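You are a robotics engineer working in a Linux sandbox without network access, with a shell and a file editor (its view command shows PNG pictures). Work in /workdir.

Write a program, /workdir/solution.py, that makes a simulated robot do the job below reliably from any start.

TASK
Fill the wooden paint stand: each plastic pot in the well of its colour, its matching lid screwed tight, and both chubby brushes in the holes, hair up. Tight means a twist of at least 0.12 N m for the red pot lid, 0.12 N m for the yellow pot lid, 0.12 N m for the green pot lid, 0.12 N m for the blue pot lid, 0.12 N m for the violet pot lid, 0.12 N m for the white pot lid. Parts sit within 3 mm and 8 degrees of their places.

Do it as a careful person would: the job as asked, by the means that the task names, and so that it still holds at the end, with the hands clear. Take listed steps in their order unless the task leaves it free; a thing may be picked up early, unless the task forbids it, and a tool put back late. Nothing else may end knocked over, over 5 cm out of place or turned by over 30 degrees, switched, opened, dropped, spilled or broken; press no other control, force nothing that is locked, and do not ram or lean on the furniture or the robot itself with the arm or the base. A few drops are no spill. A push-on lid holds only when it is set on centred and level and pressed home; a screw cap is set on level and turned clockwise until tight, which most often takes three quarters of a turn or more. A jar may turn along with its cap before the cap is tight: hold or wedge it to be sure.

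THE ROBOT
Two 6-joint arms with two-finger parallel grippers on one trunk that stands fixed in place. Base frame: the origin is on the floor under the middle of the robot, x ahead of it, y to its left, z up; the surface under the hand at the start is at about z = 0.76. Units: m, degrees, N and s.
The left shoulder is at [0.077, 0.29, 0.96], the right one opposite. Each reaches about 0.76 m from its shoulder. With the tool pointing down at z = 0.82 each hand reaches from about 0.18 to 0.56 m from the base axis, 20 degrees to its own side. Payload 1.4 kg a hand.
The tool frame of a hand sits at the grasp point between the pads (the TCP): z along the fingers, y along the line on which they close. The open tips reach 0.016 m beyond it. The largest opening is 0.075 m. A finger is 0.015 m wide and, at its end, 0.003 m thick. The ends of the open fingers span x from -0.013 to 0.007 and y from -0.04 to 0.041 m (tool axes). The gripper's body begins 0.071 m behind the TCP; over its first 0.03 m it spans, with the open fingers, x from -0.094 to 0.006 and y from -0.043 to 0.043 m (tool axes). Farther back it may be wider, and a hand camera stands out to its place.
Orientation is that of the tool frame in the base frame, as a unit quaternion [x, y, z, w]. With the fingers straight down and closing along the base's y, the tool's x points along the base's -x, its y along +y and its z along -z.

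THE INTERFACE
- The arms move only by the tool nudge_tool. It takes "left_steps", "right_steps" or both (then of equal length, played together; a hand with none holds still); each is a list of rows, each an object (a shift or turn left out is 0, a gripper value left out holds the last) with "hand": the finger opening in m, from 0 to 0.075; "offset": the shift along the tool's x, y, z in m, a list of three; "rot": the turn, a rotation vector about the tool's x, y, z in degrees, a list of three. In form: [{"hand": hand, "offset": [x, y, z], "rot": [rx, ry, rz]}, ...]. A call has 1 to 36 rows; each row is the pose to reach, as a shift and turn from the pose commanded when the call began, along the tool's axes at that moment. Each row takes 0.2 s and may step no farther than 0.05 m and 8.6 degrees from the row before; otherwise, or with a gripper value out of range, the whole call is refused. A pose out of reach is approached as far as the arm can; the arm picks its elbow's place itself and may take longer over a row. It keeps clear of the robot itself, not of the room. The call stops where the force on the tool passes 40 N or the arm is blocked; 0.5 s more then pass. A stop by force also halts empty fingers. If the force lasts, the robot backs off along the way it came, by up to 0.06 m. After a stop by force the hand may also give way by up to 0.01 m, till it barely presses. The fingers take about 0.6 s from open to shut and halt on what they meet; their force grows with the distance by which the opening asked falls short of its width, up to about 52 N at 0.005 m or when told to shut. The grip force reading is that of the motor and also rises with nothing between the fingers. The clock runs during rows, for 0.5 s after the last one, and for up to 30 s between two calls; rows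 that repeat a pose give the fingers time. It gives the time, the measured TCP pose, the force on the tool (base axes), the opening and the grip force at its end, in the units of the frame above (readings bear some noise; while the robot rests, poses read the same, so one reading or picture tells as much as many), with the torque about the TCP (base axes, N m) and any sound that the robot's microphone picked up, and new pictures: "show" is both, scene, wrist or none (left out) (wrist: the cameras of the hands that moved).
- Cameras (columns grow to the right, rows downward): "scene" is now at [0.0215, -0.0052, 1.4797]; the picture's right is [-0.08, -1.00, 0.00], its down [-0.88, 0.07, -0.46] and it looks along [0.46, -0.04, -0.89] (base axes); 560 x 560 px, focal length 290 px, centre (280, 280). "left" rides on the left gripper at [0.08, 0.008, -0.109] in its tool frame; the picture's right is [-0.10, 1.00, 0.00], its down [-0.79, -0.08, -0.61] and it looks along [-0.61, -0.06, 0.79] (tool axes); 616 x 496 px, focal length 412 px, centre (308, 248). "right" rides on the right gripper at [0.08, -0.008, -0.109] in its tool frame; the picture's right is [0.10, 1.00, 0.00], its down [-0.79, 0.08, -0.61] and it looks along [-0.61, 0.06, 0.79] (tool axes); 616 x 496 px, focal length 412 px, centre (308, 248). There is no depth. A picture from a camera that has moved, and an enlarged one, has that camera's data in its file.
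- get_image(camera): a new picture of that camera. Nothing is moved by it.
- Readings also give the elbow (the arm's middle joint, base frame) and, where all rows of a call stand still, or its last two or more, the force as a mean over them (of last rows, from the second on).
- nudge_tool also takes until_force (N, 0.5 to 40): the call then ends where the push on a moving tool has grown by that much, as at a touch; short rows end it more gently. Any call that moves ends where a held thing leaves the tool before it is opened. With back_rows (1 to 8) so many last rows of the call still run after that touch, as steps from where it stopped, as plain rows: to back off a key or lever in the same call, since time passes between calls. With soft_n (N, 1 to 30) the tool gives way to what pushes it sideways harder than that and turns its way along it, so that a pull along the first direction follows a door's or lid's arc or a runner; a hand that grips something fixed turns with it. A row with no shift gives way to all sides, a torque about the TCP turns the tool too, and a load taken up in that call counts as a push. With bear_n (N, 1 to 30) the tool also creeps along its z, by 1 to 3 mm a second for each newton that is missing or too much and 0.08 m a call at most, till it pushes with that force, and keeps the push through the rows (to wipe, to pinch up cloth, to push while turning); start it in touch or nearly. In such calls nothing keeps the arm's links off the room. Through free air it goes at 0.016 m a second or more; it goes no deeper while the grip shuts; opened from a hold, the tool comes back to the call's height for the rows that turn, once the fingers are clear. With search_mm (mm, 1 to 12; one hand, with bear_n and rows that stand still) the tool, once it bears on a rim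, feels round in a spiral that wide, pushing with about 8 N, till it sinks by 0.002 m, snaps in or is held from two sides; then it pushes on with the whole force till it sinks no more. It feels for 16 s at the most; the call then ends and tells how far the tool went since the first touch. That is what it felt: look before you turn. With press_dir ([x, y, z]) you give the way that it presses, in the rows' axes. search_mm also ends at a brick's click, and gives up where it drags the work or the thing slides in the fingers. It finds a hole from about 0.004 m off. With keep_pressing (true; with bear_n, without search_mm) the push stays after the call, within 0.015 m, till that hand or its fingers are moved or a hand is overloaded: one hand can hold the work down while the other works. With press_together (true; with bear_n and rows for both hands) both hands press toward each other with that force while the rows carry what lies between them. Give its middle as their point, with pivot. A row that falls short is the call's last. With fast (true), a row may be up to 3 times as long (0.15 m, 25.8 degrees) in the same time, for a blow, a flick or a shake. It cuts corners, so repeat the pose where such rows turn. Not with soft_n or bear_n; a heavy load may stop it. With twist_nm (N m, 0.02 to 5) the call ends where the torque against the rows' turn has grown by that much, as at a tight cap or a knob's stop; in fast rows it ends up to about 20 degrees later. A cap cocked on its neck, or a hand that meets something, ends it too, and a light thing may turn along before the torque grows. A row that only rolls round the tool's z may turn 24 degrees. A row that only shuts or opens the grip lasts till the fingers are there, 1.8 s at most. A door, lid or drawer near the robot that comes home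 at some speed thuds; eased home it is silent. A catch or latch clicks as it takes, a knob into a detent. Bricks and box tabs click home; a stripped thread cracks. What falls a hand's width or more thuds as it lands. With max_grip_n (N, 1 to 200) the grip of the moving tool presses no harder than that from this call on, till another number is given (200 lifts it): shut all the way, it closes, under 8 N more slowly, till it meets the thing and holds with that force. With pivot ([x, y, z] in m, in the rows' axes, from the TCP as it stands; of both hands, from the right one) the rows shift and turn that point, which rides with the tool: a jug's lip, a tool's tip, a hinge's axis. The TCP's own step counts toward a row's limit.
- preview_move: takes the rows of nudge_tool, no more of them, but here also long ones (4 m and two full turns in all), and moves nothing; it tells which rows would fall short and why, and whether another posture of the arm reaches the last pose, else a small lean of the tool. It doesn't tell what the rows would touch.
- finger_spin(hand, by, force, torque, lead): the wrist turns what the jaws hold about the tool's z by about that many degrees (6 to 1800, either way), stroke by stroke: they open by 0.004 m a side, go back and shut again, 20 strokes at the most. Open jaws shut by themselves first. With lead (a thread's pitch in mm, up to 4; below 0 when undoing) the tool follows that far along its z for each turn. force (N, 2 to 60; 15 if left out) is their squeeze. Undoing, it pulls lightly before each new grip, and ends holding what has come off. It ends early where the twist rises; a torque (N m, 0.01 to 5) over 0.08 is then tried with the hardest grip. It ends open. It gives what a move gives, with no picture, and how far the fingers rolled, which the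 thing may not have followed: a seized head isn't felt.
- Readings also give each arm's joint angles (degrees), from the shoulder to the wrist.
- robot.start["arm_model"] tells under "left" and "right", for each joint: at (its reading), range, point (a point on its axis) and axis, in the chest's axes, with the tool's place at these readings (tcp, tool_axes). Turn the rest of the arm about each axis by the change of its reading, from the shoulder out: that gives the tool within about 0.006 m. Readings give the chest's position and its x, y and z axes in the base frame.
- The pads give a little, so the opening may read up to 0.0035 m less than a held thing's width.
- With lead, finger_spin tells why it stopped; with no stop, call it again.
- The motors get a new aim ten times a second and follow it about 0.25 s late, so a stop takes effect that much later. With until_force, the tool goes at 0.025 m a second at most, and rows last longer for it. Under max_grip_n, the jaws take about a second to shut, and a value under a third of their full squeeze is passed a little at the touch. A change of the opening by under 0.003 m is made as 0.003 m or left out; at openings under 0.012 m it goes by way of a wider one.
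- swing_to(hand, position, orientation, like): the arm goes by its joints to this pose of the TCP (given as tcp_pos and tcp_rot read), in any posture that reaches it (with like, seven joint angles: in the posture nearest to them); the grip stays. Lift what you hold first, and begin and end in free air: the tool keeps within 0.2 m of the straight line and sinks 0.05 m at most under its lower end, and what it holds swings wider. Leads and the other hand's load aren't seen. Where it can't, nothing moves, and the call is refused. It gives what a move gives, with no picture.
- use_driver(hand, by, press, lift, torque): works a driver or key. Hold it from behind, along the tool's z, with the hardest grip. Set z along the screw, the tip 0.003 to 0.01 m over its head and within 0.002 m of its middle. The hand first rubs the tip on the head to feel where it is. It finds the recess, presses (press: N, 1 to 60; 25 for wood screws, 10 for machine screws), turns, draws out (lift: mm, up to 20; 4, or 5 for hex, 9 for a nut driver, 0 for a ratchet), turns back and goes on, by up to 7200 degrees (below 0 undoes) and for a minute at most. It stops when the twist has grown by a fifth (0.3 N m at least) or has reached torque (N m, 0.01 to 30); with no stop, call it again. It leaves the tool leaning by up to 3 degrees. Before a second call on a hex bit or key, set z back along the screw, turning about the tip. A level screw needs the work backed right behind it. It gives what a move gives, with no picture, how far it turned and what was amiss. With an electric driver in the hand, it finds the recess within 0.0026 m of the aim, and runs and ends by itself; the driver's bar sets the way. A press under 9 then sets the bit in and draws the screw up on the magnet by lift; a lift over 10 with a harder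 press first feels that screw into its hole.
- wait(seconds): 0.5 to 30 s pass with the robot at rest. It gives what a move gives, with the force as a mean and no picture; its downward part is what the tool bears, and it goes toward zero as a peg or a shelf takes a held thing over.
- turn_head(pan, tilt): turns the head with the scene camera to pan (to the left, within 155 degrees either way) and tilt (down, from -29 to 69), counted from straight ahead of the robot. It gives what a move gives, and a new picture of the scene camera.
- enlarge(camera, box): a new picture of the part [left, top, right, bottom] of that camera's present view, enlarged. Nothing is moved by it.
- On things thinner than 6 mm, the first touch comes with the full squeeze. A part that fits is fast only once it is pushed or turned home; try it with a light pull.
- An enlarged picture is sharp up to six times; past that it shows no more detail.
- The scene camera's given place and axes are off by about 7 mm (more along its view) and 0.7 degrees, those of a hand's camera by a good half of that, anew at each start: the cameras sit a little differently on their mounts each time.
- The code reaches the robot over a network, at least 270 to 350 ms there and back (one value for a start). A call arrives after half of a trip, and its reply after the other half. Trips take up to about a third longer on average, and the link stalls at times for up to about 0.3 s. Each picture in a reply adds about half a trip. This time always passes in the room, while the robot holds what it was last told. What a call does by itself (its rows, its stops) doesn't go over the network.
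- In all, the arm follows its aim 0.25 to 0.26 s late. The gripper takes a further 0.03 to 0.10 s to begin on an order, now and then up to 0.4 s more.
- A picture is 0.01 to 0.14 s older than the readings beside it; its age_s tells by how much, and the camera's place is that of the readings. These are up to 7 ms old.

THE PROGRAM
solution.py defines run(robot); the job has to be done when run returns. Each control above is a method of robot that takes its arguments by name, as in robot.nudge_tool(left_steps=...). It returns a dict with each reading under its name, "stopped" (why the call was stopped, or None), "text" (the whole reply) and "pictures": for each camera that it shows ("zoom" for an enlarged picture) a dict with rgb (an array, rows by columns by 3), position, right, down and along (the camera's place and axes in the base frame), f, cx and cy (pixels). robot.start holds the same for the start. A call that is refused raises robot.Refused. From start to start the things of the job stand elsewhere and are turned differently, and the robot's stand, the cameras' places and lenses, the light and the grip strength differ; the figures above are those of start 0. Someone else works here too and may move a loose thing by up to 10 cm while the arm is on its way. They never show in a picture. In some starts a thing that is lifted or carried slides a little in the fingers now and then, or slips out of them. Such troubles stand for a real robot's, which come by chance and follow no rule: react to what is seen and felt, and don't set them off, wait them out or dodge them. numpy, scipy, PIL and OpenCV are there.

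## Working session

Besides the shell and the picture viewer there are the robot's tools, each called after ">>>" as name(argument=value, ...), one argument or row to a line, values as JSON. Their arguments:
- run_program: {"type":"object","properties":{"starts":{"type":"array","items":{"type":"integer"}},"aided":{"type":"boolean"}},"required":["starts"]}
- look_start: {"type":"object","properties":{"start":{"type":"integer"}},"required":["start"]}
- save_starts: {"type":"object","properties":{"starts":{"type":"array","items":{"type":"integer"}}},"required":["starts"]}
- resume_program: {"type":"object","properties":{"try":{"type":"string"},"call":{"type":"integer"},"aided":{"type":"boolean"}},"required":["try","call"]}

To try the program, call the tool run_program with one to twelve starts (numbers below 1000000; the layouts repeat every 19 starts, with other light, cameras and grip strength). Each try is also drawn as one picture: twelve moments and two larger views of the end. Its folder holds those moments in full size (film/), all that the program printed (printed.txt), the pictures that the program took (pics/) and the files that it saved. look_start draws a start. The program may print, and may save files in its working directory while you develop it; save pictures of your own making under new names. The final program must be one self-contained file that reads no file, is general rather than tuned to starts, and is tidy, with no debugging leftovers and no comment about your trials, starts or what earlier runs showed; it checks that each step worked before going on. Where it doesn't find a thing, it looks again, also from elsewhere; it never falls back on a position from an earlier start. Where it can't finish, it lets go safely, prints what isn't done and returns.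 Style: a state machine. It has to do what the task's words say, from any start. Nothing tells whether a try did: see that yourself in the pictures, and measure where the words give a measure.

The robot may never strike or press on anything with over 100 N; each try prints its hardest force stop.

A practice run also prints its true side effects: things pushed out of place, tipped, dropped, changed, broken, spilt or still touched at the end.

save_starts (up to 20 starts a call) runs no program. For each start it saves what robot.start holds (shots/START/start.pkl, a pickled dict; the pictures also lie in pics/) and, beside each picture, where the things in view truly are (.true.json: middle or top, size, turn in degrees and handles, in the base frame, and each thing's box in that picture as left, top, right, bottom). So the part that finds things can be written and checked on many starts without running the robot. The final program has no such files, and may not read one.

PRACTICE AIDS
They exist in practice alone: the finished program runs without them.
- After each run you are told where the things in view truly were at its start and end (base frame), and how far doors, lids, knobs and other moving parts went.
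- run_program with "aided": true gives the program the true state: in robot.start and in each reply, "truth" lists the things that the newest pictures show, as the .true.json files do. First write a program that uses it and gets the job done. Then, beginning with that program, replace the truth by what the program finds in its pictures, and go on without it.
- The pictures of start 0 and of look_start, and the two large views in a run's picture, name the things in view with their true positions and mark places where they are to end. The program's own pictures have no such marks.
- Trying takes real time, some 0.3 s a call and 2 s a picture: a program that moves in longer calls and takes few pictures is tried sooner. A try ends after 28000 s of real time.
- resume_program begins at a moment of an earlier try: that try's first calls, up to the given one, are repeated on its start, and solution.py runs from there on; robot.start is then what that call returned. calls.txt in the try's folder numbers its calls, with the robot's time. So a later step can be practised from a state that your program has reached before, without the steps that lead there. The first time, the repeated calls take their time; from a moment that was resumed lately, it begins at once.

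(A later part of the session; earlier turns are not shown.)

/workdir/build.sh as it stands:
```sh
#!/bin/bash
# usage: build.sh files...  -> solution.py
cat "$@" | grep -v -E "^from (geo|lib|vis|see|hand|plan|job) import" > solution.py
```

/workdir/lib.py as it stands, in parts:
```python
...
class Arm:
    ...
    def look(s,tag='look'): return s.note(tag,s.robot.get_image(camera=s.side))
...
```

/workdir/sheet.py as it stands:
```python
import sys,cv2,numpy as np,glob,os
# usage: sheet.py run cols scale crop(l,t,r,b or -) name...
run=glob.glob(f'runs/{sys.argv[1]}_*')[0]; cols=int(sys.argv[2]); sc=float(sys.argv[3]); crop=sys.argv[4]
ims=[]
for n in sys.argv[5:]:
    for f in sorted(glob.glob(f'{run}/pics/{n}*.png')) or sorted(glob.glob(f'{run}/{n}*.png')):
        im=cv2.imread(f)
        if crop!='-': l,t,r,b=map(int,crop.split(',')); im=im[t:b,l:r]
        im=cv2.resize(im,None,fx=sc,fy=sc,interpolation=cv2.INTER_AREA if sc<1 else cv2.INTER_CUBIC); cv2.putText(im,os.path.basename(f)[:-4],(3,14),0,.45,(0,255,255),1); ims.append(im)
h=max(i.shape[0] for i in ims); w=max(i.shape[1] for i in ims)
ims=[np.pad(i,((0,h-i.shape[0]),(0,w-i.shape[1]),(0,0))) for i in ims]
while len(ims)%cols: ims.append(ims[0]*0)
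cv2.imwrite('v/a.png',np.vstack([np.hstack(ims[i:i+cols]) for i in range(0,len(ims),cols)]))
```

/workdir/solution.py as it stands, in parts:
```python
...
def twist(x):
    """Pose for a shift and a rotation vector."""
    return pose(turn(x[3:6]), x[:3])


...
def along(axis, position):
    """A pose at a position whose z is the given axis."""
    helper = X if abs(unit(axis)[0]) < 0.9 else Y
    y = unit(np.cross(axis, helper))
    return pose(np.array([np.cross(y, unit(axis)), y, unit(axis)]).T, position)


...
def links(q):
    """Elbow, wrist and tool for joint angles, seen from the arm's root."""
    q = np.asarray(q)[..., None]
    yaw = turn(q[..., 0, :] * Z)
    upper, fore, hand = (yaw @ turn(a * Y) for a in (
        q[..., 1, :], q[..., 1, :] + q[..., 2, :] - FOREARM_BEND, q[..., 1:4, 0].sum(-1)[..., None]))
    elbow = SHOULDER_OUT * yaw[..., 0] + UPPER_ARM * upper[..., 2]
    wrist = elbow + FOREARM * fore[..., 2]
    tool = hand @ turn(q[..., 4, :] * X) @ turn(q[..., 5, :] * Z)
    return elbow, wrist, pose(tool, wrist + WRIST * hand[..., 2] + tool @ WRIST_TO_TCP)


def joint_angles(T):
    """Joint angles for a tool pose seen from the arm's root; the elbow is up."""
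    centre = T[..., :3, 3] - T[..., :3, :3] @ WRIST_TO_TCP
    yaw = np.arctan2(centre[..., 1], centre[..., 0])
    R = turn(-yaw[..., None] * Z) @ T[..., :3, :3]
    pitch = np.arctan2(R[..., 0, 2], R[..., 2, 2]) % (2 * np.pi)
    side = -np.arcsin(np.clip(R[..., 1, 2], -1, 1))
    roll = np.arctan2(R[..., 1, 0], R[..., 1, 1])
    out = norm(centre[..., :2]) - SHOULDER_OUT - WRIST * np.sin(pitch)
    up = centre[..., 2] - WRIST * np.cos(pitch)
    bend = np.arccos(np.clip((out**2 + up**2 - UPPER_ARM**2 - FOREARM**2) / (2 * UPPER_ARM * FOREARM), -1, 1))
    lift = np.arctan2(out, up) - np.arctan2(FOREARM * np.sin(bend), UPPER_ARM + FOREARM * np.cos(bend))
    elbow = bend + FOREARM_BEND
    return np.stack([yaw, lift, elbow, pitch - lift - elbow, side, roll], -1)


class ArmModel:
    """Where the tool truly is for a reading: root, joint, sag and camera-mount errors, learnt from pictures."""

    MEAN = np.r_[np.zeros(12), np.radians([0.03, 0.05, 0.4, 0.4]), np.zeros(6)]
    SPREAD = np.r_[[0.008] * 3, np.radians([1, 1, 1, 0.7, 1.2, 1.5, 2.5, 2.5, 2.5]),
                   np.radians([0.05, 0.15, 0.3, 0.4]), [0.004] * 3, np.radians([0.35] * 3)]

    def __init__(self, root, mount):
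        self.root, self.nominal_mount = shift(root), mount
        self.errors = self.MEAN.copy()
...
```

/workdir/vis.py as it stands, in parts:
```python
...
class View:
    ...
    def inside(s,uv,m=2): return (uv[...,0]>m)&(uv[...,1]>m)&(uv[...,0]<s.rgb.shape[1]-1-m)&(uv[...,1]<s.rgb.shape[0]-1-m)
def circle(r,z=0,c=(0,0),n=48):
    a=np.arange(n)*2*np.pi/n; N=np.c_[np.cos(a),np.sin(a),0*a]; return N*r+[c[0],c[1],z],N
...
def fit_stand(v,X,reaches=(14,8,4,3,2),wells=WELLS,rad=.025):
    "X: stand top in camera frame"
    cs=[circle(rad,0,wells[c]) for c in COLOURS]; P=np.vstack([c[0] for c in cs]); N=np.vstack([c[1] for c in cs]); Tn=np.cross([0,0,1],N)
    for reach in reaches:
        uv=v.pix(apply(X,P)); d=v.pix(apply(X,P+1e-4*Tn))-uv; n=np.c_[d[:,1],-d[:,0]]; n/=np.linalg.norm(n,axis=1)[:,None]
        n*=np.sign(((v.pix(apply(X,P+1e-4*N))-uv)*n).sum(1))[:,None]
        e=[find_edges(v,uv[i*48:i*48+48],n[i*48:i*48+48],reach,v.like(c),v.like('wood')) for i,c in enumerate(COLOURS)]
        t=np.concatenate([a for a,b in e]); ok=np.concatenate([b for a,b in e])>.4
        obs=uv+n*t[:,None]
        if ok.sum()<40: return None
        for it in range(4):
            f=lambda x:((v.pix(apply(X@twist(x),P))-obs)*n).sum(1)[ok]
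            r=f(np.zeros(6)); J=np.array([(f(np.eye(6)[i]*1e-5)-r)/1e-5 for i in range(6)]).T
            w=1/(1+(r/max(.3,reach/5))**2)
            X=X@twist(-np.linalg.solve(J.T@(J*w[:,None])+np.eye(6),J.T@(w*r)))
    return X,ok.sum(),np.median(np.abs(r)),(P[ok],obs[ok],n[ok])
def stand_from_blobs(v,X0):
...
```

```bash
cd /workdir && cp geo.py old/geo_v1.py && cp lib.py vis.py old/ && cat > geo.py <<'E'
from itertools import combinations, product

import cv2
import numpy as np
from scipy.optimize import least_squares
from scipy.spatial import ConvexHull
from scipy.spatial.transform import Rotation

# ---------------------------------------------------------------- geometry

X, Y, Z = np.eye(3)
DOWN = np.diag([-1.0, 1.0, -1.0])


def norm(v):
    return np.linalg.norm(v, axis=-1)


def unit(v):
    return v / np.maximum(norm(v), 1e-12)[..., None]


def angle(a, b):
    return np.degrees(np.arccos(np.clip((unit(a) * unit(b)).sum(-1), -1, 1)))


def ramp(x, zero, one):
    return np.clip((x - zero) / (one - zero), 0, 1)


def turn(vector):
    """Rotation matrix, or a stack of them, for a rotation vector."""
    vector = np.asarray(vector, float)
    return Rotation.from_rotvec(vector.reshape(-1, 3)).as_matrix().reshape(vector.shape + (3,))


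def pose(rotation=np.eye(3), position=(0, 0, 0)):
    rotation, position = np.asarray(rotation), np.asarray(position)
    T = np.zeros(np.broadcast_shapes(rotation.shape[:-2], position.shape[:-1]) + (4, 4))
    T[..., :3, :3], T[..., :3, 3], T[..., 3, 3] = rotation, position, 1
    return T


def shift(position):
    return pose(position=position)


def spin(degrees, axis=Z):
    return pose(turn(np.radians(degrees)[..., None] * axis))


def inv(T):
    return np.linalg.inv(T)


def apply(T, points):
    """Points moved by a pose, or by each of a stack of poses."""
    points = np.asarray(points)
    moved = np.atleast_2d(points) @ np.swapaxes(T[..., :3, :3], -1, -2) + T[..., None, :3, 3]
    return moved if points.ndim > 1 else moved[..., 0, :]


def twist(x):
    """Pose for a shift and a rotation vector."""
    return pose(turn(x[..., 3:6]), x[..., :3])


def untwist(T):
    return np.concatenate([T[..., :3, 3], Rotation.from_matrix(T[..., :3, :3]).as_rotvec()], -1)


def along(axis, position):
    """A pose at a position whose z is the given axis."""
    axis = unit(np.asarray(axis, float))
    y = unit(np.cross(axis, np.where(np.abs(axis[..., :1]) < 0.9, X, Y)))
    return pose(np.stack([np.cross(y, axis), y, axis], -1), position)


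def aligned(T, goal):
    """The goal, spun about its z so as to differ least from T."""
    R = goal[:3, :3].T @ T[:3, :3]
    return goal @ spin(np.degrees(np.arctan2(R[1, 0] - R[0, 1], R[0, 0] + R[1, 1])))


def line(A, B, step):
    """Poses on the straight way from A to B, at most a step apart."""
    way = untwist(inv(A) @ B)
    count = int(max(norm(way[:3]) / step, np.degrees(norm(way[3:])) / min(7, 500 * step))) + 1
    return A @ twist(np.linspace(0, 1, count + 1)[1:, None] * way)


def box(low, high):
    return np.array(list(product(*zip(low, high))))


def circle(radius, height=0.0, count=48):
    a = np.arange(count) * 2 * np.pi / count
    return np.stack([radius * np.cos(a), radius * np.sin(a), height + 0 * a], -1)


# ---------------------------------------------------------------- arm model

SHOULDER_OUT, UPPER_ARM, FOREARM, WRIST = 0.02, 0.264, 0.2523, 0.0739
FOREARM_BEND = np.radians(13.76)
WRIST_TO_TCP = np.array([0.044, 0, 0.1664])
JOINT_LOW = np.radians([-130, -80, 28, -87, -81, -117])
JOINT_HIGH = np.radians([130, 115, 170, 87, 81, 117])


def links(q):
    """Elbow, wrist and tool for joint angles, seen from the arm's root."""
    yaw = turn(q[..., :1] * Z)
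    pitches = np.cumsum(q[..., 1:4], -1) - [0, FOREARM_BEND, 0]
    upper, fore, hand = (yaw @ turn(pitches[..., i, None] * Y) for i in range(3))
    elbow = SHOULDER_OUT * yaw[..., 0] + UPPER_ARM * upper[..., 2]
    wrist = elbow + FOREARM * fore[..., 2]
    tool = hand @ turn(q[..., 4:5] * X) @ turn(q[..., 5:] * Z)
    return elbow, wrist, pose(tool, wrist + WRIST * hand[..., 2] + tool @ WRIST_TO_TCP)


def joint_angles(T):
    """Joint angles for a tool pose seen from the arm's root; the elbow is up."""
    centre = T[..., :3, 3] - T[..., :3, :3] @ WRIST_TO_TCP
    yaw = np.arctan2(centre[..., 1], centre[..., 0])
    R = turn(-yaw[..., None] * Z) @ T[..., :3, :3]
    pitch = np.arctan2(R[..., 0, 2], R[..., 2, 2]) % (2 * np.pi)
    side = -np.arcsin(np.clip(R[..., 1, 2], -1, 1))
    roll = np.arctan2(R[..., 1, 0], R[..., 1, 1])
    out = norm(centre[..., :2]) - SHOULDER_OUT - WRIST * np.sin(pitch)
    up = centre[..., 2] - WRIST * np.cos(pitch)
    bend = np.arccos(np.clip((out**2 + up**2 - UPPER_ARM**2 - FOREARM**2) / (2 * UPPER_ARM * FOREARM), -1, 1))
    lift = np.arctan2(out, up) - np.arctan2(FOREARM * np.sin(bend), UPPER_ARM + FOREARM * np.cos(bend))
    elbow = bend + FOREARM_BEND
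    return np.stack([yaw, lift, elbow, pitch - lift - elbow, side, roll], -1)


class ArmModel:
    """Where the tool truly is for a reading: root, joint, sag and camera-mount errors, learnt from pictures."""

    MEAN = np.r_[np.zeros(12), np.radians([0.03, 0.05, 0.4, 0.4]), np.zeros(6)]
    SPREAD = np.r_[[0.01] * 3, np.radians([1, 1, 1, 0.7, 1.2, 1.5, 2.5, 2.5, 2.5]),
                   np.radians([0.05, 0.15, 0.3, 0.4]), [0.004] * 3, np.radians([0.35] * 3)]

    def __init__(self, root, mount):
        self.root, self.nominal_mount = shift(root), mount
        self.errors = self.MEAN

    @property
    def mount(self):
        return self.nominal_mount @ twist(self.errors[16:])

    def bend(self, q):
        """How far the joints truly stand from their readings."""
        elbow, wrist, tool = links(q)
        hand = apply(tool, [-0.04, 0, -0.11])
        radial = turn(q[..., :1] * Z)[..., 0]
        e, w, h = ((p * radial).sum(-1) for p in (elbow, wrist, hand))
        sideways = -np.cross(radial, hand)[..., 2] * np.cos(q[..., 1:4].sum(-1))
        load = [0 * e, 11 * e + 13 * w + 11 * h, 13 * (w - e) + 11 * (h - e), 11 * (h - w), 7 * sideways, 0 * e]
        return self.errors[6:12] + np.stack(load, -1) * np.r_[0, self.errors[12:16], 0]

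    def joints_read(self, read):
        return joint_angles(inv(self.root) @ read)

    def read(self, q):
        return self.root @ links(q)[2]

    def true(self, q):
        return self.root @ twist(self.errors[:6]) @ links(q + self.bend(q))[2]

    def joints(self, true):
        """The joint readings at which the tool has this true pose."""
        q = joint_angles(inv(self.root @ twist(self.errors[:6])) @ true)
        return q - self.bend(q - self.errors[6:12])

    def margin(self, true):
        """Degrees to the nearest joint limit, leaving the sag aside."""
        q = joint_angles(inv(self.root @ twist(self.errors[:6])) @ true) - self.errors[6:12]
        return np.degrees(np.minimum(q - JOINT_LOW, JOINT_HIGH - q).min(-1))

    def learn(self, q, cameras):
        """Fits the errors to true camera poses at joint readings; gives the worst miss in metres."""
        weight = 1 / np.r_[[0.0006] * 3, np.radians([0.12] * 3)]

        def misses(errors):
            self.errors = errors
            return untwist(self.nominal_mount @ inv(cameras) @ self.true(q) @ self.mount @ inv(self.nominal_mount))

        def misfit(errors):
            return np.r_[(misses(errors) * weight).ravel(), (errors - self.MEAN) / self.SPREAD]

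        best = least_squares(misfit, self.errors, x_scale=self.SPREAD, loss='soft_l1', f_scale=3, max_nfev=10).x
        return norm(misses(best)[:, :3]).max()
E
cat > plan.py <<'E'
from geo import *

# ---------------------------------------------------------------- the things, in the frame that the stand sets

TABLE, BOARD, STAND_TOP = 0.76, 0.768, 0.788
STAND_HALF = np.array([0.075, 0.125])
WELLS = {'red': (0.045, 0.087), 'green': (0.045, 0.022), 'violet': (0.045, -0.043),
         'yellow': (-0.026, 0.087), 'blue': (-0.026, 0.022), 'white': (-0.026, -0.043)}
HOLES = [(0.04, -0.1), (-0.03, -0.1)]
WELL_DEPTH = 0.013

# Radius and ends along the axis, which points to the mouth, the lid's top or the hair. A jar is a pot with its lid.
SIZES = {'pot': (0.018, -0.019, 0.019), 'lid': (0.0185, -0.006, 0.006),
         'jar': (0.0185, -0.019, 0.021), 'brush': (0.006, -0.078, 0.078)}


class Thing:
    def __init__(self, kind, colour, place):
        self.kind, self.colour, self.pose = kind, colour, place

    def __str__(self):
        return f'{self.colour} {self.kind}'

    @property
    def radius(self):
        return SIZES[self.kind][0]

    def outline(self):
        """Points on its surface, in its own frame."""
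        radius, low, high = SIZES[self.kind]
        return np.vstack([circle(radius, z, 8) for z in np.linspace(low, high, int((high - low) / 0.015) + 2)])

    def bottom(self):
        return apply(self.pose, self.outline())[:, 2].min()

    def distance(self, points):
        radius, low, high = SIZES[self.kind]
        p = apply(inv(self.pose), points)
        return np.maximum(norm(p[..., :2]) - radius, np.abs(p[..., 2] - (low + high) / 2) - (high - low) / 2)


class Solid:
    """A convex obstacle given by its corners."""

    def __init__(self, corners):
        self.corners = corners
        self.planes = np.unique(ConvexHull(corners).equations.round(6), axis=0)

    def distance(self, points):
        return (points @ self.planes[:, :3].T + self.planes[:, 3]).max(-1)


def hand_parts(opening):
    """Corners of the convex parts of a hand in its tool frame, the fingers first."""
    def section(side, z, back, thickness):
        return [(x, side * (opening / 2 + y), z) for x in (back, 0.006) for y in (0, thickness)]

    levels = [(0.016, -0.006, 0.003), (-0.02, -0.041, 0.009), (-0.071, -0.097, 0.028)]
    fingers = [np.array(section(side, *a) + section(side, *b)) for a, b in zip(levels, levels[1:]) for side in (1, -1)]
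    return fingers + [box((-0.097, -0.045, -0.105), (0.008, 0.045, -0.071)),
                      box((-0.08, -0.036, -0.21), (-0.008, 0.036, -0.105)),
                      box((0.008, -0.014, -0.125), (0.07, 0.014, -0.1)),
                      box((0.07, -0.022, -0.136), (0.104, 0.022, -0.1))]


def hand_outline(opening):
    """Points on and in a hand, in its tool frame."""
    points = np.vstack([np.linspace(a, b, int(norm(a - b) / 0.014) + 2)
                        for part in hand_parts(opening) for a, b in combinations(part, 2)])
    corners = np.vstack(hand_parts(opening))
    return np.vstack([corners, points[np.unique(np.round(points / 0.014), axis=0, return_index=True)[1]]])


def clearance(tools, outline, obstacles, floor=TABLE, enough=0.02):
    """For each tool pose, how far the outline stays from the floor and the obstacles."""
    gap = np.minimum((tools[:, 2, :3] @ outline.T).min(1) + tools[:, 2, 3] - floor, enough)
    free = np.flatnonzero(gap > 0)
    points = apply(tools[free], outline).reshape(-1, 3)
    owner = np.repeat(free, len(outline))
    hulls = [o.corners if isinstance(o, Solid) else apply(o.pose, o.outline()) for o in obstacles]
    low = points[:, 2] < max([hull[:, 2].max() for hull in hulls], default=0) + enough
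    points, owner = points[low], owner[low]
    for obstacle, hull in zip(obstacles, hulls):
        near = ((points > hull.min(0) - enough) & (points < hull.max(0) + enough)).all(1)
        np.minimum.at(gap, owner[near], obstacle.distance(points[near]))
    return gap


# ---------------------------------------------------------------- grasps

APPROACH = 0.06
SPINS = spin(np.arange(0, 360, 10.0))


class Grasps:
    """Tool poses in a thing's frame, up to a spin about its axis, each with a merit."""

    def __init__(self, tools, merits):
        self.tools, self.merits = tools, merits

    def __len__(self):
        return len(self.tools)

    def where(self, keep):
        return Grasps(self.tools[keep], self.merits[keep])


def make_grasps(kind, leans, places):
    """Grasps that lean from the axis by these angles, at (height on the axis, distance ahead of the TCP, merit)."""
    tools, merits = [], []
    palm = [Solid(part) for part in hand_parts(0)[4:]]
    outline = Thing(kind, None, None).outline()
    for lean, (height, ahead, merit) in product(leans, places):
        tool = pose(DOWN, height * Z) @ spin(float(lean), Y) @ shift(-ahead * Z)
        if min(part.distance(apply(inv(tool), outline)).min() for part in palm) > 0.008:
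            tools.append(tool)
            merits.append(merit - 0.3 * abs(np.sin(np.radians(lean))) * (kind != 'brush'))
    return Grasps(np.array(tools), np.array(merits))


ALL_LEANS = np.arange(-180, 180, 7.5)
GRASPS = {
    'pot': make_grasps('pot', ALL_LEANS, [(-0.008, 0.008, -0.1), (0, 0.008, 0), (0.004, 0.009, -0.1)]),
    'lid': make_grasps('lid', ALL_LEANS, [(h, 0.01, -30 * abs(h)) for h in (-0.004, -0.002, 0, 0.002, 0.004)]),
    'jar': make_grasps('jar', ALL_LEANS, [(-0.008, 0.008, -0.1), (0.014, 0.009, 0)]),
    'brush': make_grasps('brush', ALL_LEANS, [(h, a, -20 * abs(a - 0.006) - 3 * abs(h))
                                              for h in (-0.045, -0.02, 0.005, 0.025) for a in (0.006, 0.012)]),
}


def rate(model, tools, opening, obstacles, floor=TABLE, lift=0.03):
    """Merit of working at each tool pose: room at the joints and around the hand; -inf where there is none."""
    shape, tools = tools.shape[:-2], tools.reshape(-1, 4, 4)
    merits = np.full(len(tools), -np.inf)
    keep = np.flatnonzero(model.margin(tools) > 2)
    back = tools[keep] @ shift(-APPROACH * Z)
    margin = np.min([model.margin(T) for T in (tools[keep], back, shift(lift * Z) @ tools[keep])], 0)
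    keep, back, margin = keep[margin > 2], back[margin > 2], margin[margin > 2]
    outline = hand_outline(opening)
    gap = clearance(tools[keep], outline, [], floor)
    keep, back, margin = keep[gap > 0], back[gap > 0], margin[gap > 0]
    tips = outline[:, 2] > 0.008
    gap = np.min([clearance(T, outline[~tips], obstacles, floor) for T in (tools[keep], back)], 0)
    tip_gap = clearance(tools[keep], outline[tips], obstacles, floor - 0.002)
    merit = ramp(margin, 0, 12) + ramp(gap, 0, 0.008) + 0.5 * ramp(tip_gap, 0, 0.004)
    merits[keep] = np.where((gap > 0.002) & (tip_gap > 0.001), merit, -np.inf)
    return merits.reshape(shape)
E
cat > t3.py <<'E'
from plan import *
import json,time,glob
np.set_printoptions(precision=3,suppress=True,linewidth=170)
M={'L':ArmModel([.06,.3,.96],np.eye(4)),'R':ArmModel([.06,-.3,.96],np.eye(4))}
print(len(hand_outline(.05)),{k:len(v) for k,v in GRASPS.items()})
for s in range(19):
    th={}
    for f in glob.glob(f'shots/{s}/pics/*.true.json'):
        for t in json.load(open(f))['things']: th[t['name']+str(t['centre'][1]) if 'chubby' in t['name'] else t['name']]=t
    print(s,[(k[:6],t['centre'][:2],t['yaw']) for k,t in th.items() if k=='paint stand' or 'chubby' in k or ('paint pot' in k and t['tilt']>80)],len([k for k in th if 'board' not in k and ('pot' in k)]))
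E
python t3.py
```

```text
530 {'pot': 144, 'lid': 240, 'jar': 96, 'brush': 305}
0 [('yellow', [0.299, 0.411], -172.0), ('chubby', [0.386, 0.127], -90.0), ('chubby', [0.383, -0.238], -89.0), ('paint ', [0.415, -0.05], -90.0)] 12
1 [('chubby', [0.441, 0.07], -91.0), ('chubby', [0.435, -0.289], -90.0), ('paint ', [0.465, -0.1], -90.0)] 12
2 [('chubby', [0.397, 0.192], -94.0), ('chubby', [0.407, -0.176], -93.0), ('paint ', [0.415, 0.0], -90.0)] 12
3 [('chubby', [0.385, 0.237], -90.0), ('chubby', [0.379, -0.13], -87.0), ('paint ', [0.415, 0.05], -90.0)] 12
4 [('red pa', [0.355, 0.428], 88.0), ('chubby', [0.462, 0.261], -97.0), ('chubby', [0.485, -0.138], -93.0), ('paint ', [0.515, 0.05], -90.0)] 12
5 [('chubby', [0.35, 0.105], -87.0), ('chubby', [0.298, -0.289], -84.0), ('paint ', [0.365, -0.1], -90.0)] 12
6 [('chubby', [0.538, 0.123], -90.0), ('chubby', [0.496, -0.234], -85.0)] 12
7 [('chubby', [0.413, 0.134], -88.0), ('chubby', [0.385, -0.239], -90.0), ('paint ', [0.415, -0.05], -90.0)] 11
8 [('chubby', [0.404, 0.134], -87.0), ('chubby', [0.371, -0.247], -81.0), ('paint ', [0.415, -0.05], -90.0)] 11
9 [('chubby', [0.435, 0.147], -85.0), ('chubby', [0.459, -0.266], -97.0)] 12
10 [('red pa', [0.553, 0.326], -86.0), ('chubby', [0.428, 0.18], -91.0), ('chubby', [0.43, -0.183], -82.0), ('paint ', [0.465, 0.0], -90.0)] 12
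11 [('chubby', [0.333, 0.259], -95.0), ('chubby', [0.316, -0.163], -85.0), ('paint ', [0.365, 0.05], -90.0)] 12
12 [('chubby', [0.435, 0.237], -90.0), ('chubby', [0.428, -0.137], -91.0), ('paint ', [0.465, 0.05], -90.0)] 11
13 [('chubby', [0.443, 0.096], -90.0), ('chubby', [0.425, -0.282], -87.0), ('paint ', [0.465, -0.1], -90.0)] 11
14 [('chubby', [0.366, 0.139], -100.0), ('chubby', [0.379, -0.238], -86.0), ('paint ', [0.415, -0.05], -90.0)] 12
15 [('red pa', [0.506, 0.349], -94.0), ('chubby', [0.385, 0.137], -90.0), ('chubby', [0.39, -0.229], -87.0), ('paint ', [0.415, -0.05], -90.0)] 12
16 [('violet', [0.342, 0.384], -96.0), ('chubby', [0.462, 0.273], -90.0), ('chubby', [0.44, -0.128], -90.0)] 12
17 [('chubby', [0.41, 0.209], -79.0), ('chubby', [0.384, -0.192], -90.0), ('paint ', [0.415, 0.0], -90.0)] 12
18 [('chubby', [0.462, 0.131], -92.0), ('chubby', [0.46, -0.225], -92.0), ('paint ', [0.515, -0.05], -90.0)] 12
```

```bash
cd /workdir && cat start0/pics/000_left.json | head -c 700; echo; cat > hand.py <<'E'
from plan import *

# ---------------------------------------------------------------- arms


class Trouble(Exception):
    """A step did not work."""


def camera_pose(picture):
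    axes = np.array([picture['right'], picture['down'], picture['along']]).T
    return pose(Rotation.from_matrix(axes).as_matrix(), picture['position'])


class Arm:
    """One arm, moved in true poses of its tool."""

    def __init__(self, robot, side, readings):
        self.robot, self.side, self.readings = robot, side, readings
        self.sign = 1 if side == 'left' else -1
        self.command = self.read
        self.model = ArmModel([0.06, 0.3 * self.sign, 0.96], inv(self.read) @ camera_pose(robot.start['pictures'][side]))
        self.rest = joint_angles(pose(DOWN, [0.27, 0, 0.04])) + np.radians([72 * self.sign, 0, 0, 0, 0, 0])
        self.load = self.grip = None

    @property
    def read(self):
        return pose(Rotation.from_quat(self.readings[self.side + '_tcp_rot']).as_matrix(), self.readings[self.side + '_tcp_pos'])

    @property
    def joints(self):
        return self.model.joints_read(self.read)

    @property
    def tool(self):
        return self.model.true(self.joints)

    @property
    def aim(self):
        return self.model.true(self.model.joints_read(self.command))

    @property
    def camera(self):
        return self.tool @ self.model.mount

    @property
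    def opening(self):
        return self.readings[self.side + '_grip_width']

    @property
    def torque(self):
        return np.dot(self.readings[self.side + '_moment'], self.read[:3, 2])

    def outline(self):
        """Points on the hand and its load, in the tool frame."""
        load = [apply(self.grip, self.load.outline())] if self.load else []
        return np.vstack([hand_outline(self.opening), *load])

    def solids(self):
        return [Solid(apply(self.tool, part)) for part in hand_parts(self.opening)]

    def nudge(self, rows, **options):
        reply = self.robot.nudge_tool(**{self.side + '_steps': rows}, **options)
        self.readings.update(reply)
        if reply['stopped'] or 'commanded pose is now' in reply['text']:
            self.command = self.read
        return reply

    def follow(self, path, **options):
        """Goes through true poses, a row for each; tells why it was stopped, if it was."""
        aims = [self.command]
        for aim in self.model.read(np.clip(self.model.joints(path), JOINT_LOW, JOINT_HIGH)):
            aims.extend(line(aims[-1], aim, 0.04))
        for first in range(1, len(aims), 24):
            part = np.array(aims[first:first + 24])
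            ways, self.command = untwist(inv(self.command) @ part), part[-1]
            rows = [{'offset': way[:3].tolist(), 'rot': np.degrees(way[3:]).tolist()} for way in ways]
            stopped = self.nudge(rows, **options)['stopped']
            if stopped:
                return stopped

    def go(self, path):
        stopped = self.follow(path)
        if stopped:
            raise Trouble(f'the {self.side} arm {stopped}')

    def move(self, goal, step=0.015):
        self.go(line(self.aim, goal, step))

    def travel(self, goal, obstacles):
        """Goes to a pose by the lowest way that clears the obstacles."""
        outline, start = self.outline(), self.aim

        def reached(poses):
            return np.clip(self.model.joints(poses), JOINT_LOW, JOINT_HIGH)

        def way(height):
            def raised(T):
                return shift(np.maximum(0, height - apply(T, outline)[..., 2].min(-1))[..., None] * Z) @ T

            a, b = reached(raised(start)), reached(raised(goal))
            across = self.model.true(np.linspace(a, b, int(np.degrees(np.abs(b - a).max()) / 4) + 2))
            return self.model.true(reached(np.vstack([line(start, raised(start), 0.02), raised(across),
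                                                      line(raised(goal), goal, 0.02)])))

        wanted = min(0.012, clearance(np.array([start, goal]), outline, obstacles).min() - 0.001)
        short = norm(goal[:3, 3] - start[:3, 3]) < 0.08
        tried = []
        for height in [TABLE] * int(short) + [0.825, 0.86, 0.9, 0.94, 0.98]:
            path = way(height)
            tried.append((clearance(path, outline, obstacles).min(), path))
            if tried[-1][0] >= wanted:
                break
        self.go(max(tried, key=lambda entry: entry[0])[1])

    def park(self, obstacles):
        if np.abs(self.joints - self.rest).max() > 0.1:
            self.travel(self.model.true(self.rest), obstacles)

    def set_opening(self, opening):
        self.nudge([{'hand': opening}] * 2)

    def picture(self):
        return self.nudge([{}], show='wrist')['pictures'][self.side]
E
cat > exp.py <<'E'
from hand import *
from vis import *
import pickle,time
np.set_printoptions(precision=2,suppress=True,linewidth=170)
def orient(yaw=0,lean=0,lean_dir=0):
    a=np.radians(lean_dir)
    return turn(np.radians(lean)*np.array([np.sin(a),-np.cos(a),0]))@turn([0,0,np.radians(yaw)])@DOWN
def run(robot):
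  D={'scene':[],'cal':[],'hand':[]}; TR={}
  def truth(r):
    for t in r.get('truth',[]): TR[t['name']+(str(round(t['centre'][1]*5)) if 'chubby' in t['name'] else '')]=t
  try:
    rd=dict(robot.start); A=[Arm(robot,s,rd) for s in ('left','right')]
    for a in A: a.park([])
    r=robot.turn_head(pan=0,tilt=60); truth(r); D['scene'].append(r['pictures']['scene'])
    p=r['pictures']['scene']; C=camera_pose(p)
    for y in (.36,0,-.36):
        P=apply(inv(C),box((.17,y-.26,.78),(.70,y+.26,.78))); uv=P[:,:2]/P[:,2:]*p['f']+280
        lo,hi=uv.min(0),uv.max(0); c=(lo+hi)/2; h=(hi-lo).max()/2
        b=np.clip(np.r_[c-h,c+h],0,560).astype(int).tolist(); print(b)
        D['scene'].append(robot.enlarge(camera='scene',box=b)['pictures']['zoom'])
    S=shift([*TR['paint stand']['centre'][:2],.788]); D['S']=S; D['truth']=TR
    things=[]
    for n,t in TR.items():
        kind='brush' if 'chubby' in n else 'pot' if n.endswith('paint pot') else 'lid' if n.endswith('pot lid') else None
        if kind:
            az=np.radians(t['yaw']+90); things.append((n,Thing(kind,n.split()[0],along([np.cos(az),np.sin(az),0] if t['tilt']>45 else Z,t['centre']))))
    print(len(things))
    stand=Solid(apply(S,box((-.075,-.125,-.028),(.075,.125,0))))
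    obs=[t for n,t in things]+[stand]
    for s in A:
        s.set_opening(.052)
        c=S[:3,3]; az=np.degrees(np.arctan2(c[1]-.3*s.sign,c[0]-.06)); qs=[]; cams=[]
        for yaw,lean,ld,h in [(0,0,0,.16),(70,15,az+60,.13),(0,25,az,.1),(-70,15,az-60,.13),(0,15,az+90,.08),(20,15,az-90,.08)]:
            R=orient(az+yaw,lean,ld); look=R@unit(np.array([-.3,0,.95])); cam=c+[0,.02,0]-look*(h+.11)/-look[2]
            T=pose(R,cam-R@[.08,0,-.109])
            while s.model.margin(T)<4: T[:2,3]+=.01*unit(s.model.root[:2,3]-T[:2,3])
            s.travel(T,obs); p=s.picture(); v=View(p); D['cal'].append((s.side,s.joints,p))
            f=fit_stand(v,stand_from_blobs(v,inv(s.camera)@S))
            if f is None or f[1]<100: print('cal fail'); continue
            qs.append(s.joints); cams.append(S@inv(f[0])); miss=s.model.learn(np.array(qs),np.array(cams))
        print(s.side,miss*1e3,'errors',s.model.errors[:3]*1e3,np.degrees(s.model.errors[3:16]),s.model.errors[16:19]*1e3)
        D[s.side]=(s.model.errors,s.model.nominal_mount)
        for n,t in things:
            if (t.pose[1,3]>S[1,3])!=(s.sign>0): continue
            t0=time.time(); g=GRASPS[t.kind]; tools=t.pose@SPINS[None]@g.tools[:,None]
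            m=rate(s.model,tools,2*t.radius+.015,[o for o in obs if o is not t],max(TABLE,t.bottom()))+g.merits[:,None]+.5*-tools[...,2,2]
            if not np.isfinite(m.max()): print(n,'no grasp'); continue
            T=tools[np.unravel_index(m.argmax(),m.shape)]
            print(n,'%.2f lean %.0f  %.2fs'%(m.max(),angle(T[:3,2],-Z),time.time()-t0))
            s.travel(shift(np.r_[np.random.randn(2)*.004,0])@T@shift(-Z*APPROACH),obs); p=s.picture(); D['hand'].append((n,s.side,s.tool,s.camera,s.opening,p))
        s.park(obs)
  finally: pickle.dump(D,open('data.pkl','wb'))
E
./build.sh geo.py plan.py hand.py vis.py exp.py; sed -i 's/^def circle(r,z=0/def circle0(r,z=0/; s/cs=\[circle(rad/cs=[circle0(rad/; s/^WELLS=.*//' vis.py; sed -i 's/^from geo import \*/from plan import */' vis.py; ./build.sh geo.py plan.py hand.py vis.py exp.py; python -c "import solution"
```

```text
{"position": [0.228, 0.1362, 1.0961], "right": [0.0995, 0.995, -0.0044], "down": [0.7883, -0.0761, 0.6106], "along": [0.6072, -0.0641, -0.7919], "f": 411.9, "cx": 308.0, "cy": 248.0, "age_s": 0.048}
```

>>> run_program(
  starts=[0,6],
  aided=true,
)

```text
start 0: the program crashed; ended at 18 s after 8 calls; force stops 0; side effects: none; picture: runs/014_start0/film.png
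truly, at the start (base frame, m): red paint pot middle [0.444, 0.357, 0.787], turned 78.0 degrees; yellow paint pot middle [0.299, 0.411, 0.778], turned -172.0 degrees; green paint pot middle [0.281, 0.196, 0.783], turned -61.0 degrees; blue paint pot middle [0.451, 0.202, 0.787], turned 30.0 degrees; violet paint pot middle [0.378, 0.202, 0.787], turned 129.0 degrees; white paint pot middle [0.381, 0.393, 0.783], turned 105.0 degrees; chubby paintbrush middle [0.386, 0.127, 0.784], turned -90.0 degrees; chubby paintbrush middle [0.383, -0.238, 0.784], turned -89.0 degrees; red pot lid middle [0.472, -0.318, 0.774], turned -3.0 degrees; yellow pot lid middle [0.413, -0.477, 0.774], turned -79.0 degrees; green pot lid middle [0.392, -0.396, 0.774], turned -107.0 degrees; blue pot lid middle [0.414, -0.3, 0.774], turned -133.0 degrees; violet pot lid middle [0.482, -0.417, 0.772], turned 2.0 degrees; white pot lid middle [0.295, -0.483, 0.771], turned 77.0 degrees; paint pot board middle [0.385, 0.24, 0.771], turned -90.0 degrees; paint stand middle [0.415, -0.05, 0.774], turned -90.0 degrees
truly, at the end (base frame, m): red paint pot middle [0.444, 0.357, 0.787], turned 78.0 degrees; yellow paint pot middle [0.299, 0.411, 0.778], turned -172.0 degrees; green paint pot middle [0.281, 0.196, 0.783], turned -61.0 degrees; blue paint pot middle [0.451, 0.202, 0.787], turned 30.0 degrees; violet paint pot middle [0.378, 0.202, 0.787], turned 129.0 degrees; white paint pot middle [0.381, 0.393, 0.783], turned 105.0 degrees; chubby paintbrush middle [0.386, 0.127, 0.784], turned -90.0 degrees; chubby paintbrush middle [0.383, -0.238, 0.784], turned -89.0 degrees; red pot lid middle [0.472, -0.318, 0.774], turned -3.0 degrees; yellow pot lid middle [0.413, -0.477, 0.774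], turned -79.0 degrees; green pot lid middle [0.392, -0.396, 0.774], turned -107.0 degrees; blue pot lid middle [0.414, -0.3, 0.774], turned -133.0 degrees; violet pot lid middle [0.482, -0.417, 0.772], turned 2.0 degrees; white pot lid middle [0.295, -0.483, 0.771], turned 77.0 degrees; lid board middle [0.384, -0.349, 0.771], turned -89.0 degrees
truly, parts that move: spare paint drawer slides from 0 (shut) to 320 (open) mm: 0 at the start, 0 to 0 on the way, 0 at the end
[16, 175, 249, 408]
[169, 181, 390, 402]
[310, 175, 543, 408]
Traceback (most recent call last):
  File "solution.py", line 547, in run
    S=shift([*TR['paint stand']['centre'][:2],.788]); D['S']=S; D['truth']=TR
              ~~^^^^^^^^^^^^^^^
KeyError: 'paint stand'

start 6: the program crashed; ended at 12 s after 6 calls; force stops 0; side effects: none; picture: runs/014_start6/film.png
truly, at the start (base frame, m): red paint pot middle [0.579, 0.264, 0.787], turned -115.0 degrees; yellow paint pot middle [0.639, 0.386, 0.783], turned -98.0 degrees; green paint pot middle [0.468, 0.186, 0.787], turned 127.0 degrees; blue paint pot middle [0.58, 0.19, 0.787], turned -88.0 degrees; violet paint pot middle [0.477, 0.272, 0.787], turned 28.0 degrees; white paint pot middle [0.471, 0.334, 0.787], turned 176.0 degrees; chubby paintbrush middle [0.538, 0.123, 0.784], turned -90.0 degrees; chubby paintbrush middle [0.496, -0.234, 0.784], turned -85.0 degrees; red pot lid middle [0.449, -0.325, 0.774], turned -72.0 degrees; yellow pot lid middle [0.502, -0.432, 0.774], turned -66.0 degrees; green pot lid middle [0.525, -0.323, 0.774], turned 159.0 degrees; blue pot lid middle [0.601, -0.286, 0.771], turned -40.0 degrees; violet pot lid middle [0.435, -0.487, 0.772], turned 81.0 degrees; white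 pot lid middle [0.611, -0.406, 0.772], turned 65.0 degrees; lid board middle [0.506, -0.345, 0.771], turned -85.0 degrees; paint pot board middle [0.538, 0.236, 0.771], turned -90.0 degrees
truly, at the end (base frame, m): red paint pot middle [0.579, 0.264, 0.787], turned -115.0 degrees; yellow paint pot middle [0.639, 0.386, 0.783], turned -98.0 degrees; green paint pot middle [0.468, 0.186, 0.787], turned 127.0 degrees; blue paint pot middle [0.58, 0.19, 0.787], turned -88.0 degrees; violet paint pot middle [0.477, 0.272, 0.787], turned 28.0 degrees; white paint pot middle [0.471, 0.334, 0.787], turned 176.0 degrees; chubby paintbrush middle [0.538, 0.123, 0.784], turned -90.0 degrees; chubby paintbrush middle [0.496, -0.234, 0.784], turned -85.0 degrees; red pot lid middle [0.449, -0.325, 0.774], turned -72.0 degrees; yellow pot lid middle [0.502, -0.432, 0.774], turned -66.0 degrees; green pot lid middle [0.525, -0.323, 0.774], turned 159.0 degrees; blue pot lid middle [0.601, -0.286, 0.771], turned -40.0 degrees; violet pot lid middle [0.435, -0.487, 0.772], turned 81.0 degrees; white pot lid middle [0.611, -0.406, 0.772], turned 65.0 degrees
[83, 202, 257, 376]
[197, 206, 362, 371]
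[302, 202, 476, 376]
Traceback (most recent call last):
  File "solution.py", line 547, in run
    S=shift([*TR['paint stand']['centre'][:2],.788]); D['S']=S; D['truth']=TR
              ~~^^^^^^^^^^^^^^^
KeyError: 'paint stand'
```

```bash
cd /workdir && cat > t4.py <<'E'
import pickle,cv2,numpy as np
rows=[]
for s in (0,6):
    D=pickle.load(open(f'runs/014_start{s}/data.pkl','rb'))
    rows.append(np.hstack([p['rgb'][...,::-1] for p in D['scene']]))
cv2.imwrite('v/a.png',cv2.resize(np.vstack(rows),None,fx=.88,fy=.88,interpolation=cv2.INTER_AREA))
E
python t4.py
```

```text
(no output)
```

View /workdir/v/a.png

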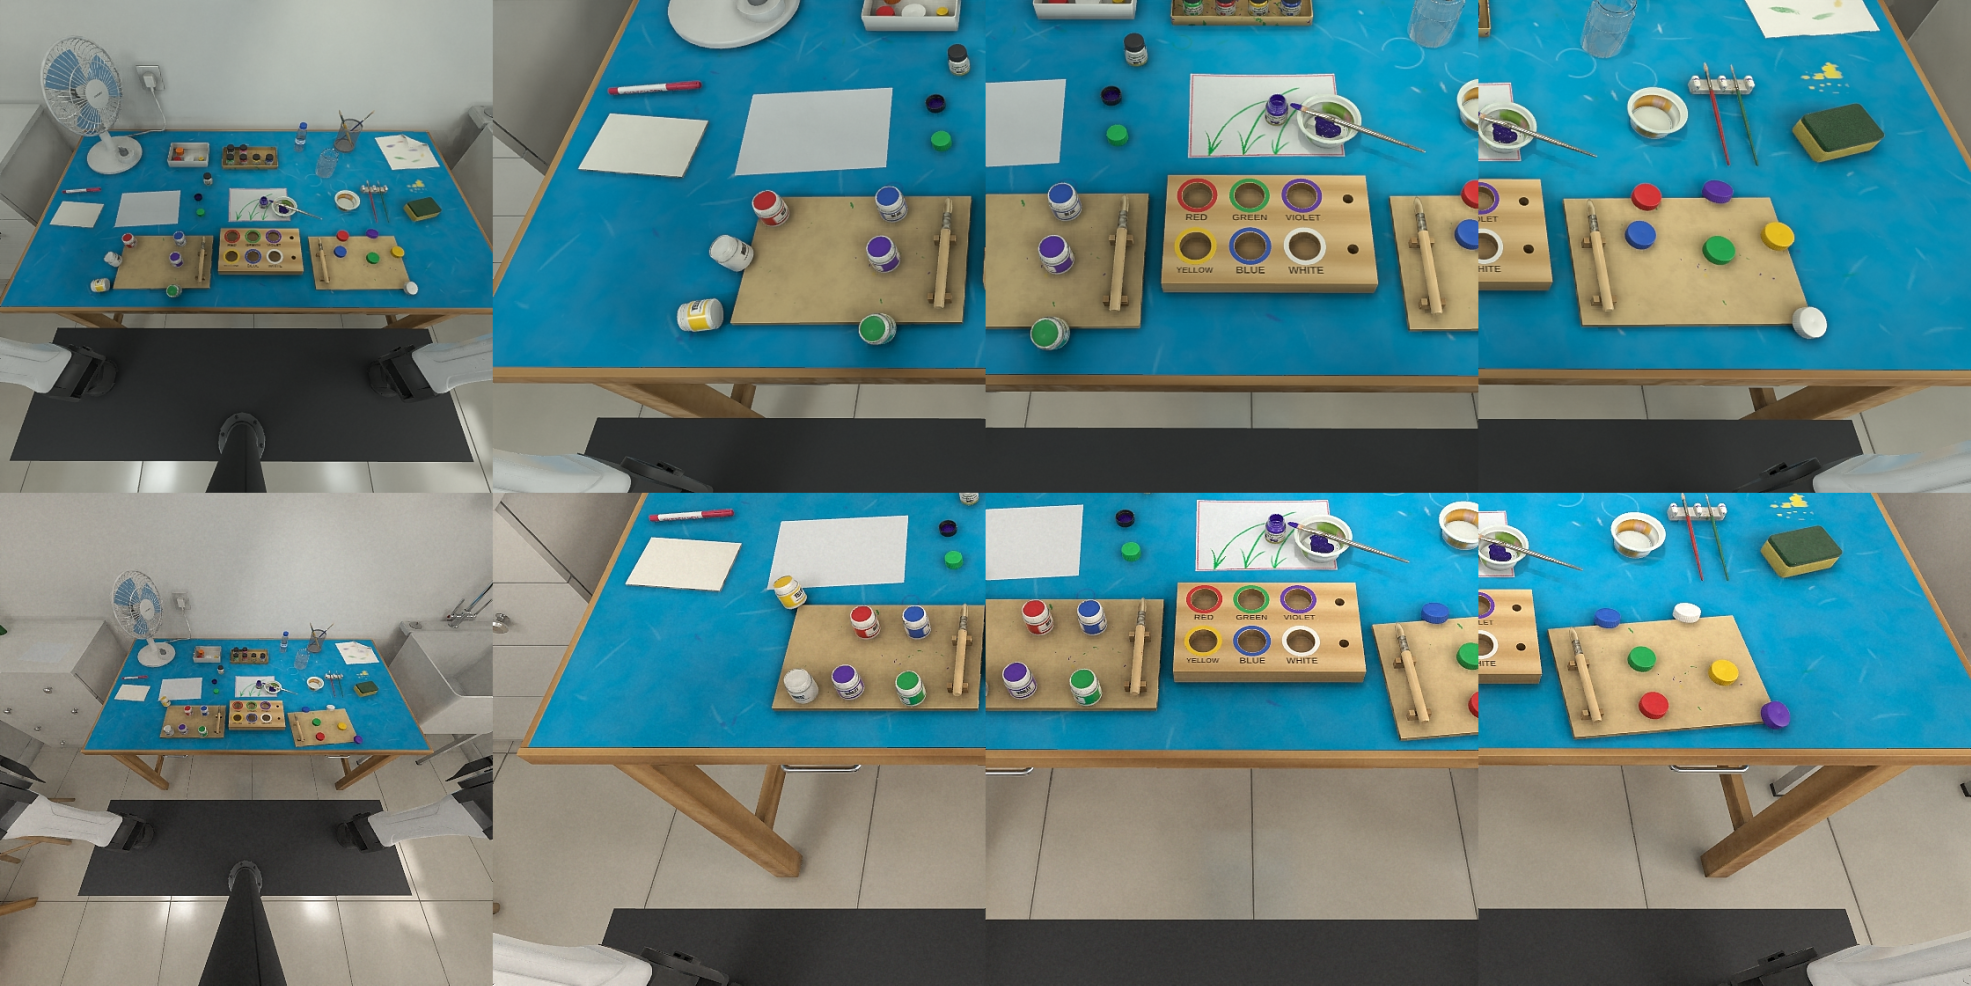

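```bash
cd /workdir && python - <<'E'
s=open('exp.py').read()
s=s.replace("""    for y in (.36,0,-.36):
        P=apply(inv(C),box((.17,y-.26,.78),(.70,y+.26,.78)));""","""    r=robot.enlarge(camera='scene',box=[220,190,340,310]); truth(r); sx,sy=TR['paint stand']['centre'][:2]
    for y in (sy+.36,sy,sy-.36):
        P=apply(inv(C),box((sx-.2,y-.2,.78),(sx+.18,y+.2,.78)));""")
s=s.replace("D['scene'].append(robot.enlarge(camera='scene',box=b)['pictures']['zoom'])","r=robot.enlarge(camera='scene',box=b); truth(r); D['scene'].append(r['pictures']['zoom'])").replace("; print(b)","")
open('exp.py','w').write(s)
E
./build.sh geo.py plan.py hand.py vis.py exp.py
```

```text
(no output)
```

>>> run_program(
  starts=[0,6],
  aided=true,
)

```text
start 0: the program crashed; ended at 17 s after 6 calls; force stops 0; side effects: none; picture: runs/015_start0/film.png
truly, at the start (base frame, m): red paint pot middle [0.444, 0.357, 0.787], turned 78.0 degrees; yellow paint pot middle [0.299, 0.411, 0.778], turned -172.0 degrees; green paint pot middle [0.281, 0.196, 0.783], turned -61.0 degrees; blue paint pot middle [0.451, 0.202, 0.787], turned 30.0 degrees; violet paint pot middle [0.378, 0.202, 0.787], turned 129.0 degrees; white paint pot middle [0.381, 0.393, 0.783], turned 105.0 degrees; chubby paintbrush middle [0.386, 0.127, 0.784], turned -90.0 degrees; chubby paintbrush middle [0.383, -0.238, 0.784], turned -89.0 degrees; red pot lid middle [0.472, -0.318, 0.774], turned -3.0 degrees; yellow pot lid middle [0.413, -0.477, 0.774], turned -79.0 degrees; green pot lid middle [0.392, -0.396, 0.774], turned -107.0 degrees; blue pot lid middle [0.414, -0.3, 0.774], turned -133.0 degrees; violet pot lid middle [0.482, -0.417, 0.772], turned 2.0 degrees; white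 pot lid middle [0.295, -0.483, 0.771], turned 77.0 degrees; paint pot board middle [0.385, 0.24, 0.771], turned -90.0 degrees; paint stand middle [0.415, -0.05, 0.774], turned -90.0 degrees
truly, at the end (base frame, m): red paint pot middle [0.444, 0.357, 0.787], turned 78.0 degrees; yellow paint pot middle [0.299, 0.411, 0.778], turned -172.0 degrees; green paint pot middle [0.281, 0.196, 0.783], turned -61.0 degrees; blue paint pot middle [0.451, 0.202, 0.787], turned 30.0 degrees; violet paint pot middle [0.378, 0.202, 0.787], turned 129.0 degrees; white paint pot middle [0.381, 0.393, 0.783], turned 105.0 degrees; chubby paintbrush middle [0.386, 0.127, 0.784], turned -90.0 degrees; chubby paintbrush middle [0.383, -0.238, 0.784], turned -89.0 degrees; red pot lid middle [0.472, -0.318, 0.774], turned -3.0 degrees; yellow pot lid middle [0.413, -0.477, 0.774], turned -79.0 degrees; green pot lid middle [0.392, -0.396, 0.774], turned -107.0 degrees; blue pot lid middle [0.414, -0.3, 0.774], turned -133.0 degrees; violet pot lid middle [0.482, -0.417, 0.772], turned 2.0 degrees; white pot lid middle [0.295, -0.483, 0.771], turned 77.0 degrees; lid board middle [0.384, -0.349, 0.771], turned -89.0 degrees
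truly, parts that move: spare paint drawer slides from 0 (shut) to 320 (open) mm: 0 at the start, 0 to 0 on the way, 0 at the end
Traceback (most recent call last):
  File "solution.py", line 542, in run
    r=robot.enlarge(camera='scene',box=[220,190,340,310]); truth(r); sx,sy=TR['paint stand']['centre'][:2]
                                                                           ~~^^^^^^^^^^^^^^^
KeyError: 'paint stand'

start 6: the program crashed; ended at 12 s after 4 calls; force stops 0; side effects: none; picture: runs/015_start6/film.png
truly, at the start (base frame, m): red paint pot middle [0.579, 0.264, 0.787], turned -115.0 degrees; yellow paint pot middle [0.639, 0.386, 0.783], turned -98.0 degrees; green paint pot middle [0.468, 0.186, 0.787], turned 127.0 degrees; blue paint pot middle [0.58, 0.19, 0.787], turned -88.0 degrees; violet paint pot middle [0.477, 0.272, 0.787], turned 28.0 degrees; white paint pot middle [0.471, 0.334, 0.787], turned 176.0 degrees; chubby paintbrush middle [0.538, 0.123, 0.784], turned -90.0 degrees; chubby paintbrush middle [0.496, -0.234, 0.784], turned -85.0 degrees; red pot lid middle [0.449, -0.325, 0.774], turned -72.0 degrees; yellow pot lid middle [0.502, -0.432, 0.774], turned -66.0 degrees; green pot lid middle [0.525, -0.323, 0.774], turned 159.0 degrees; blue pot lid middle [0.601, -0.286, 0.771], turned -40.0 degrees; violet pot lid middle [0.435, -0.487, 0.772], turned 81.0 degrees; white pot lid middle [0.611, -0.406, 0.772], turned 65.0 degrees; lid board middle [0.506, -0.345, 0.771], turned -85.0 degrees; paint pot board middle [0.538, 0.236, 0.771], turned -90.0 degrees
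truly, at the end (base frame, m): red paint pot middle [0.579, 0.264, 0.787], turned -115.0 degrees; yellow paint pot middle [0.639, 0.386, 0.783], turned -98.0 degrees; green paint pot middle [0.468, 0.186, 0.787], turned 127.0 degrees; blue paint pot middle [0.58, 0.19, 0.787], turned -88.0 degrees; violet paint pot middle [0.477, 0.272, 0.787], turned 28.0 degrees; white paint pot middle [0.471, 0.334, 0.787], turned 176.0 degrees; chubby paintbrush middle [0.538, 0.123, 0.784], turned -90.0 degrees; chubby paintbrush middle [0.496, -0.234, 0.784], turned -85.0 degrees; red pot lid middle [0.449, -0.325, 0.774], turned -72.0 degrees; yellow pot lid middle [0.502, -0.432, 0.774], turned -66.0 degrees; green pot lid middle [0.525, -0.323, 0.774], turned 159.0 degrees; blue pot lid middle [0.601, -0.286, 0.771], turned -40.0 degrees; violet pot lid middle [0.435, -0.487, 0.772], turned 81.0 degrees; white pot lid middle [0.611, -0.406, 0.772], turned 65.0 degrees
Traceback (most recent call last):
  File "solution.py", line 542, in run
    r=robot.enlarge(camera='scene',box=[220,190,340,310]); truth(r); sx,sy=TR['paint stand']['centre'][:2]
                                                                           ~~^^^^^^^^^^^^^^^
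KeyError: 'paint stand'
```

```bash
cd /workdir && ls runs/006_start0/pics | grep -E "(left|right).png" | tr '\n' ' '; ls runs/005_start0/pics | grep -E "(left|right).png" | tr '\n' ' '; python sheet.py 006 4 .8 - $(ls runs/006_start0/pics | grep -E "(left|right).png" | tail -n +15 | head -12 | sed 's/.png//')
```

```text
000_left.png 000_right.png 005_left.png 008_left.png 011_left.png 013_left.png 016_left.png 018_left.png 022_right.png 025_right.png 027_right.png 030_right.png 032_right.png 035_right.png 039_left.png 046_left.png 048_left.png 051_left.png 059_left.png 070_left.png 073_left.png 078_right.png 085_right.png 087_right.png 089_right.png 092_right.png 099_right.png 101_right.png 103_right.png 105_right.png 107_right.png 110_right.png 112_right.png 114_right.png 116_right.png 119_right.png 121_right.png 123_right.png 126_right.png 128_right.png 000_left.png 000_right.png 
```

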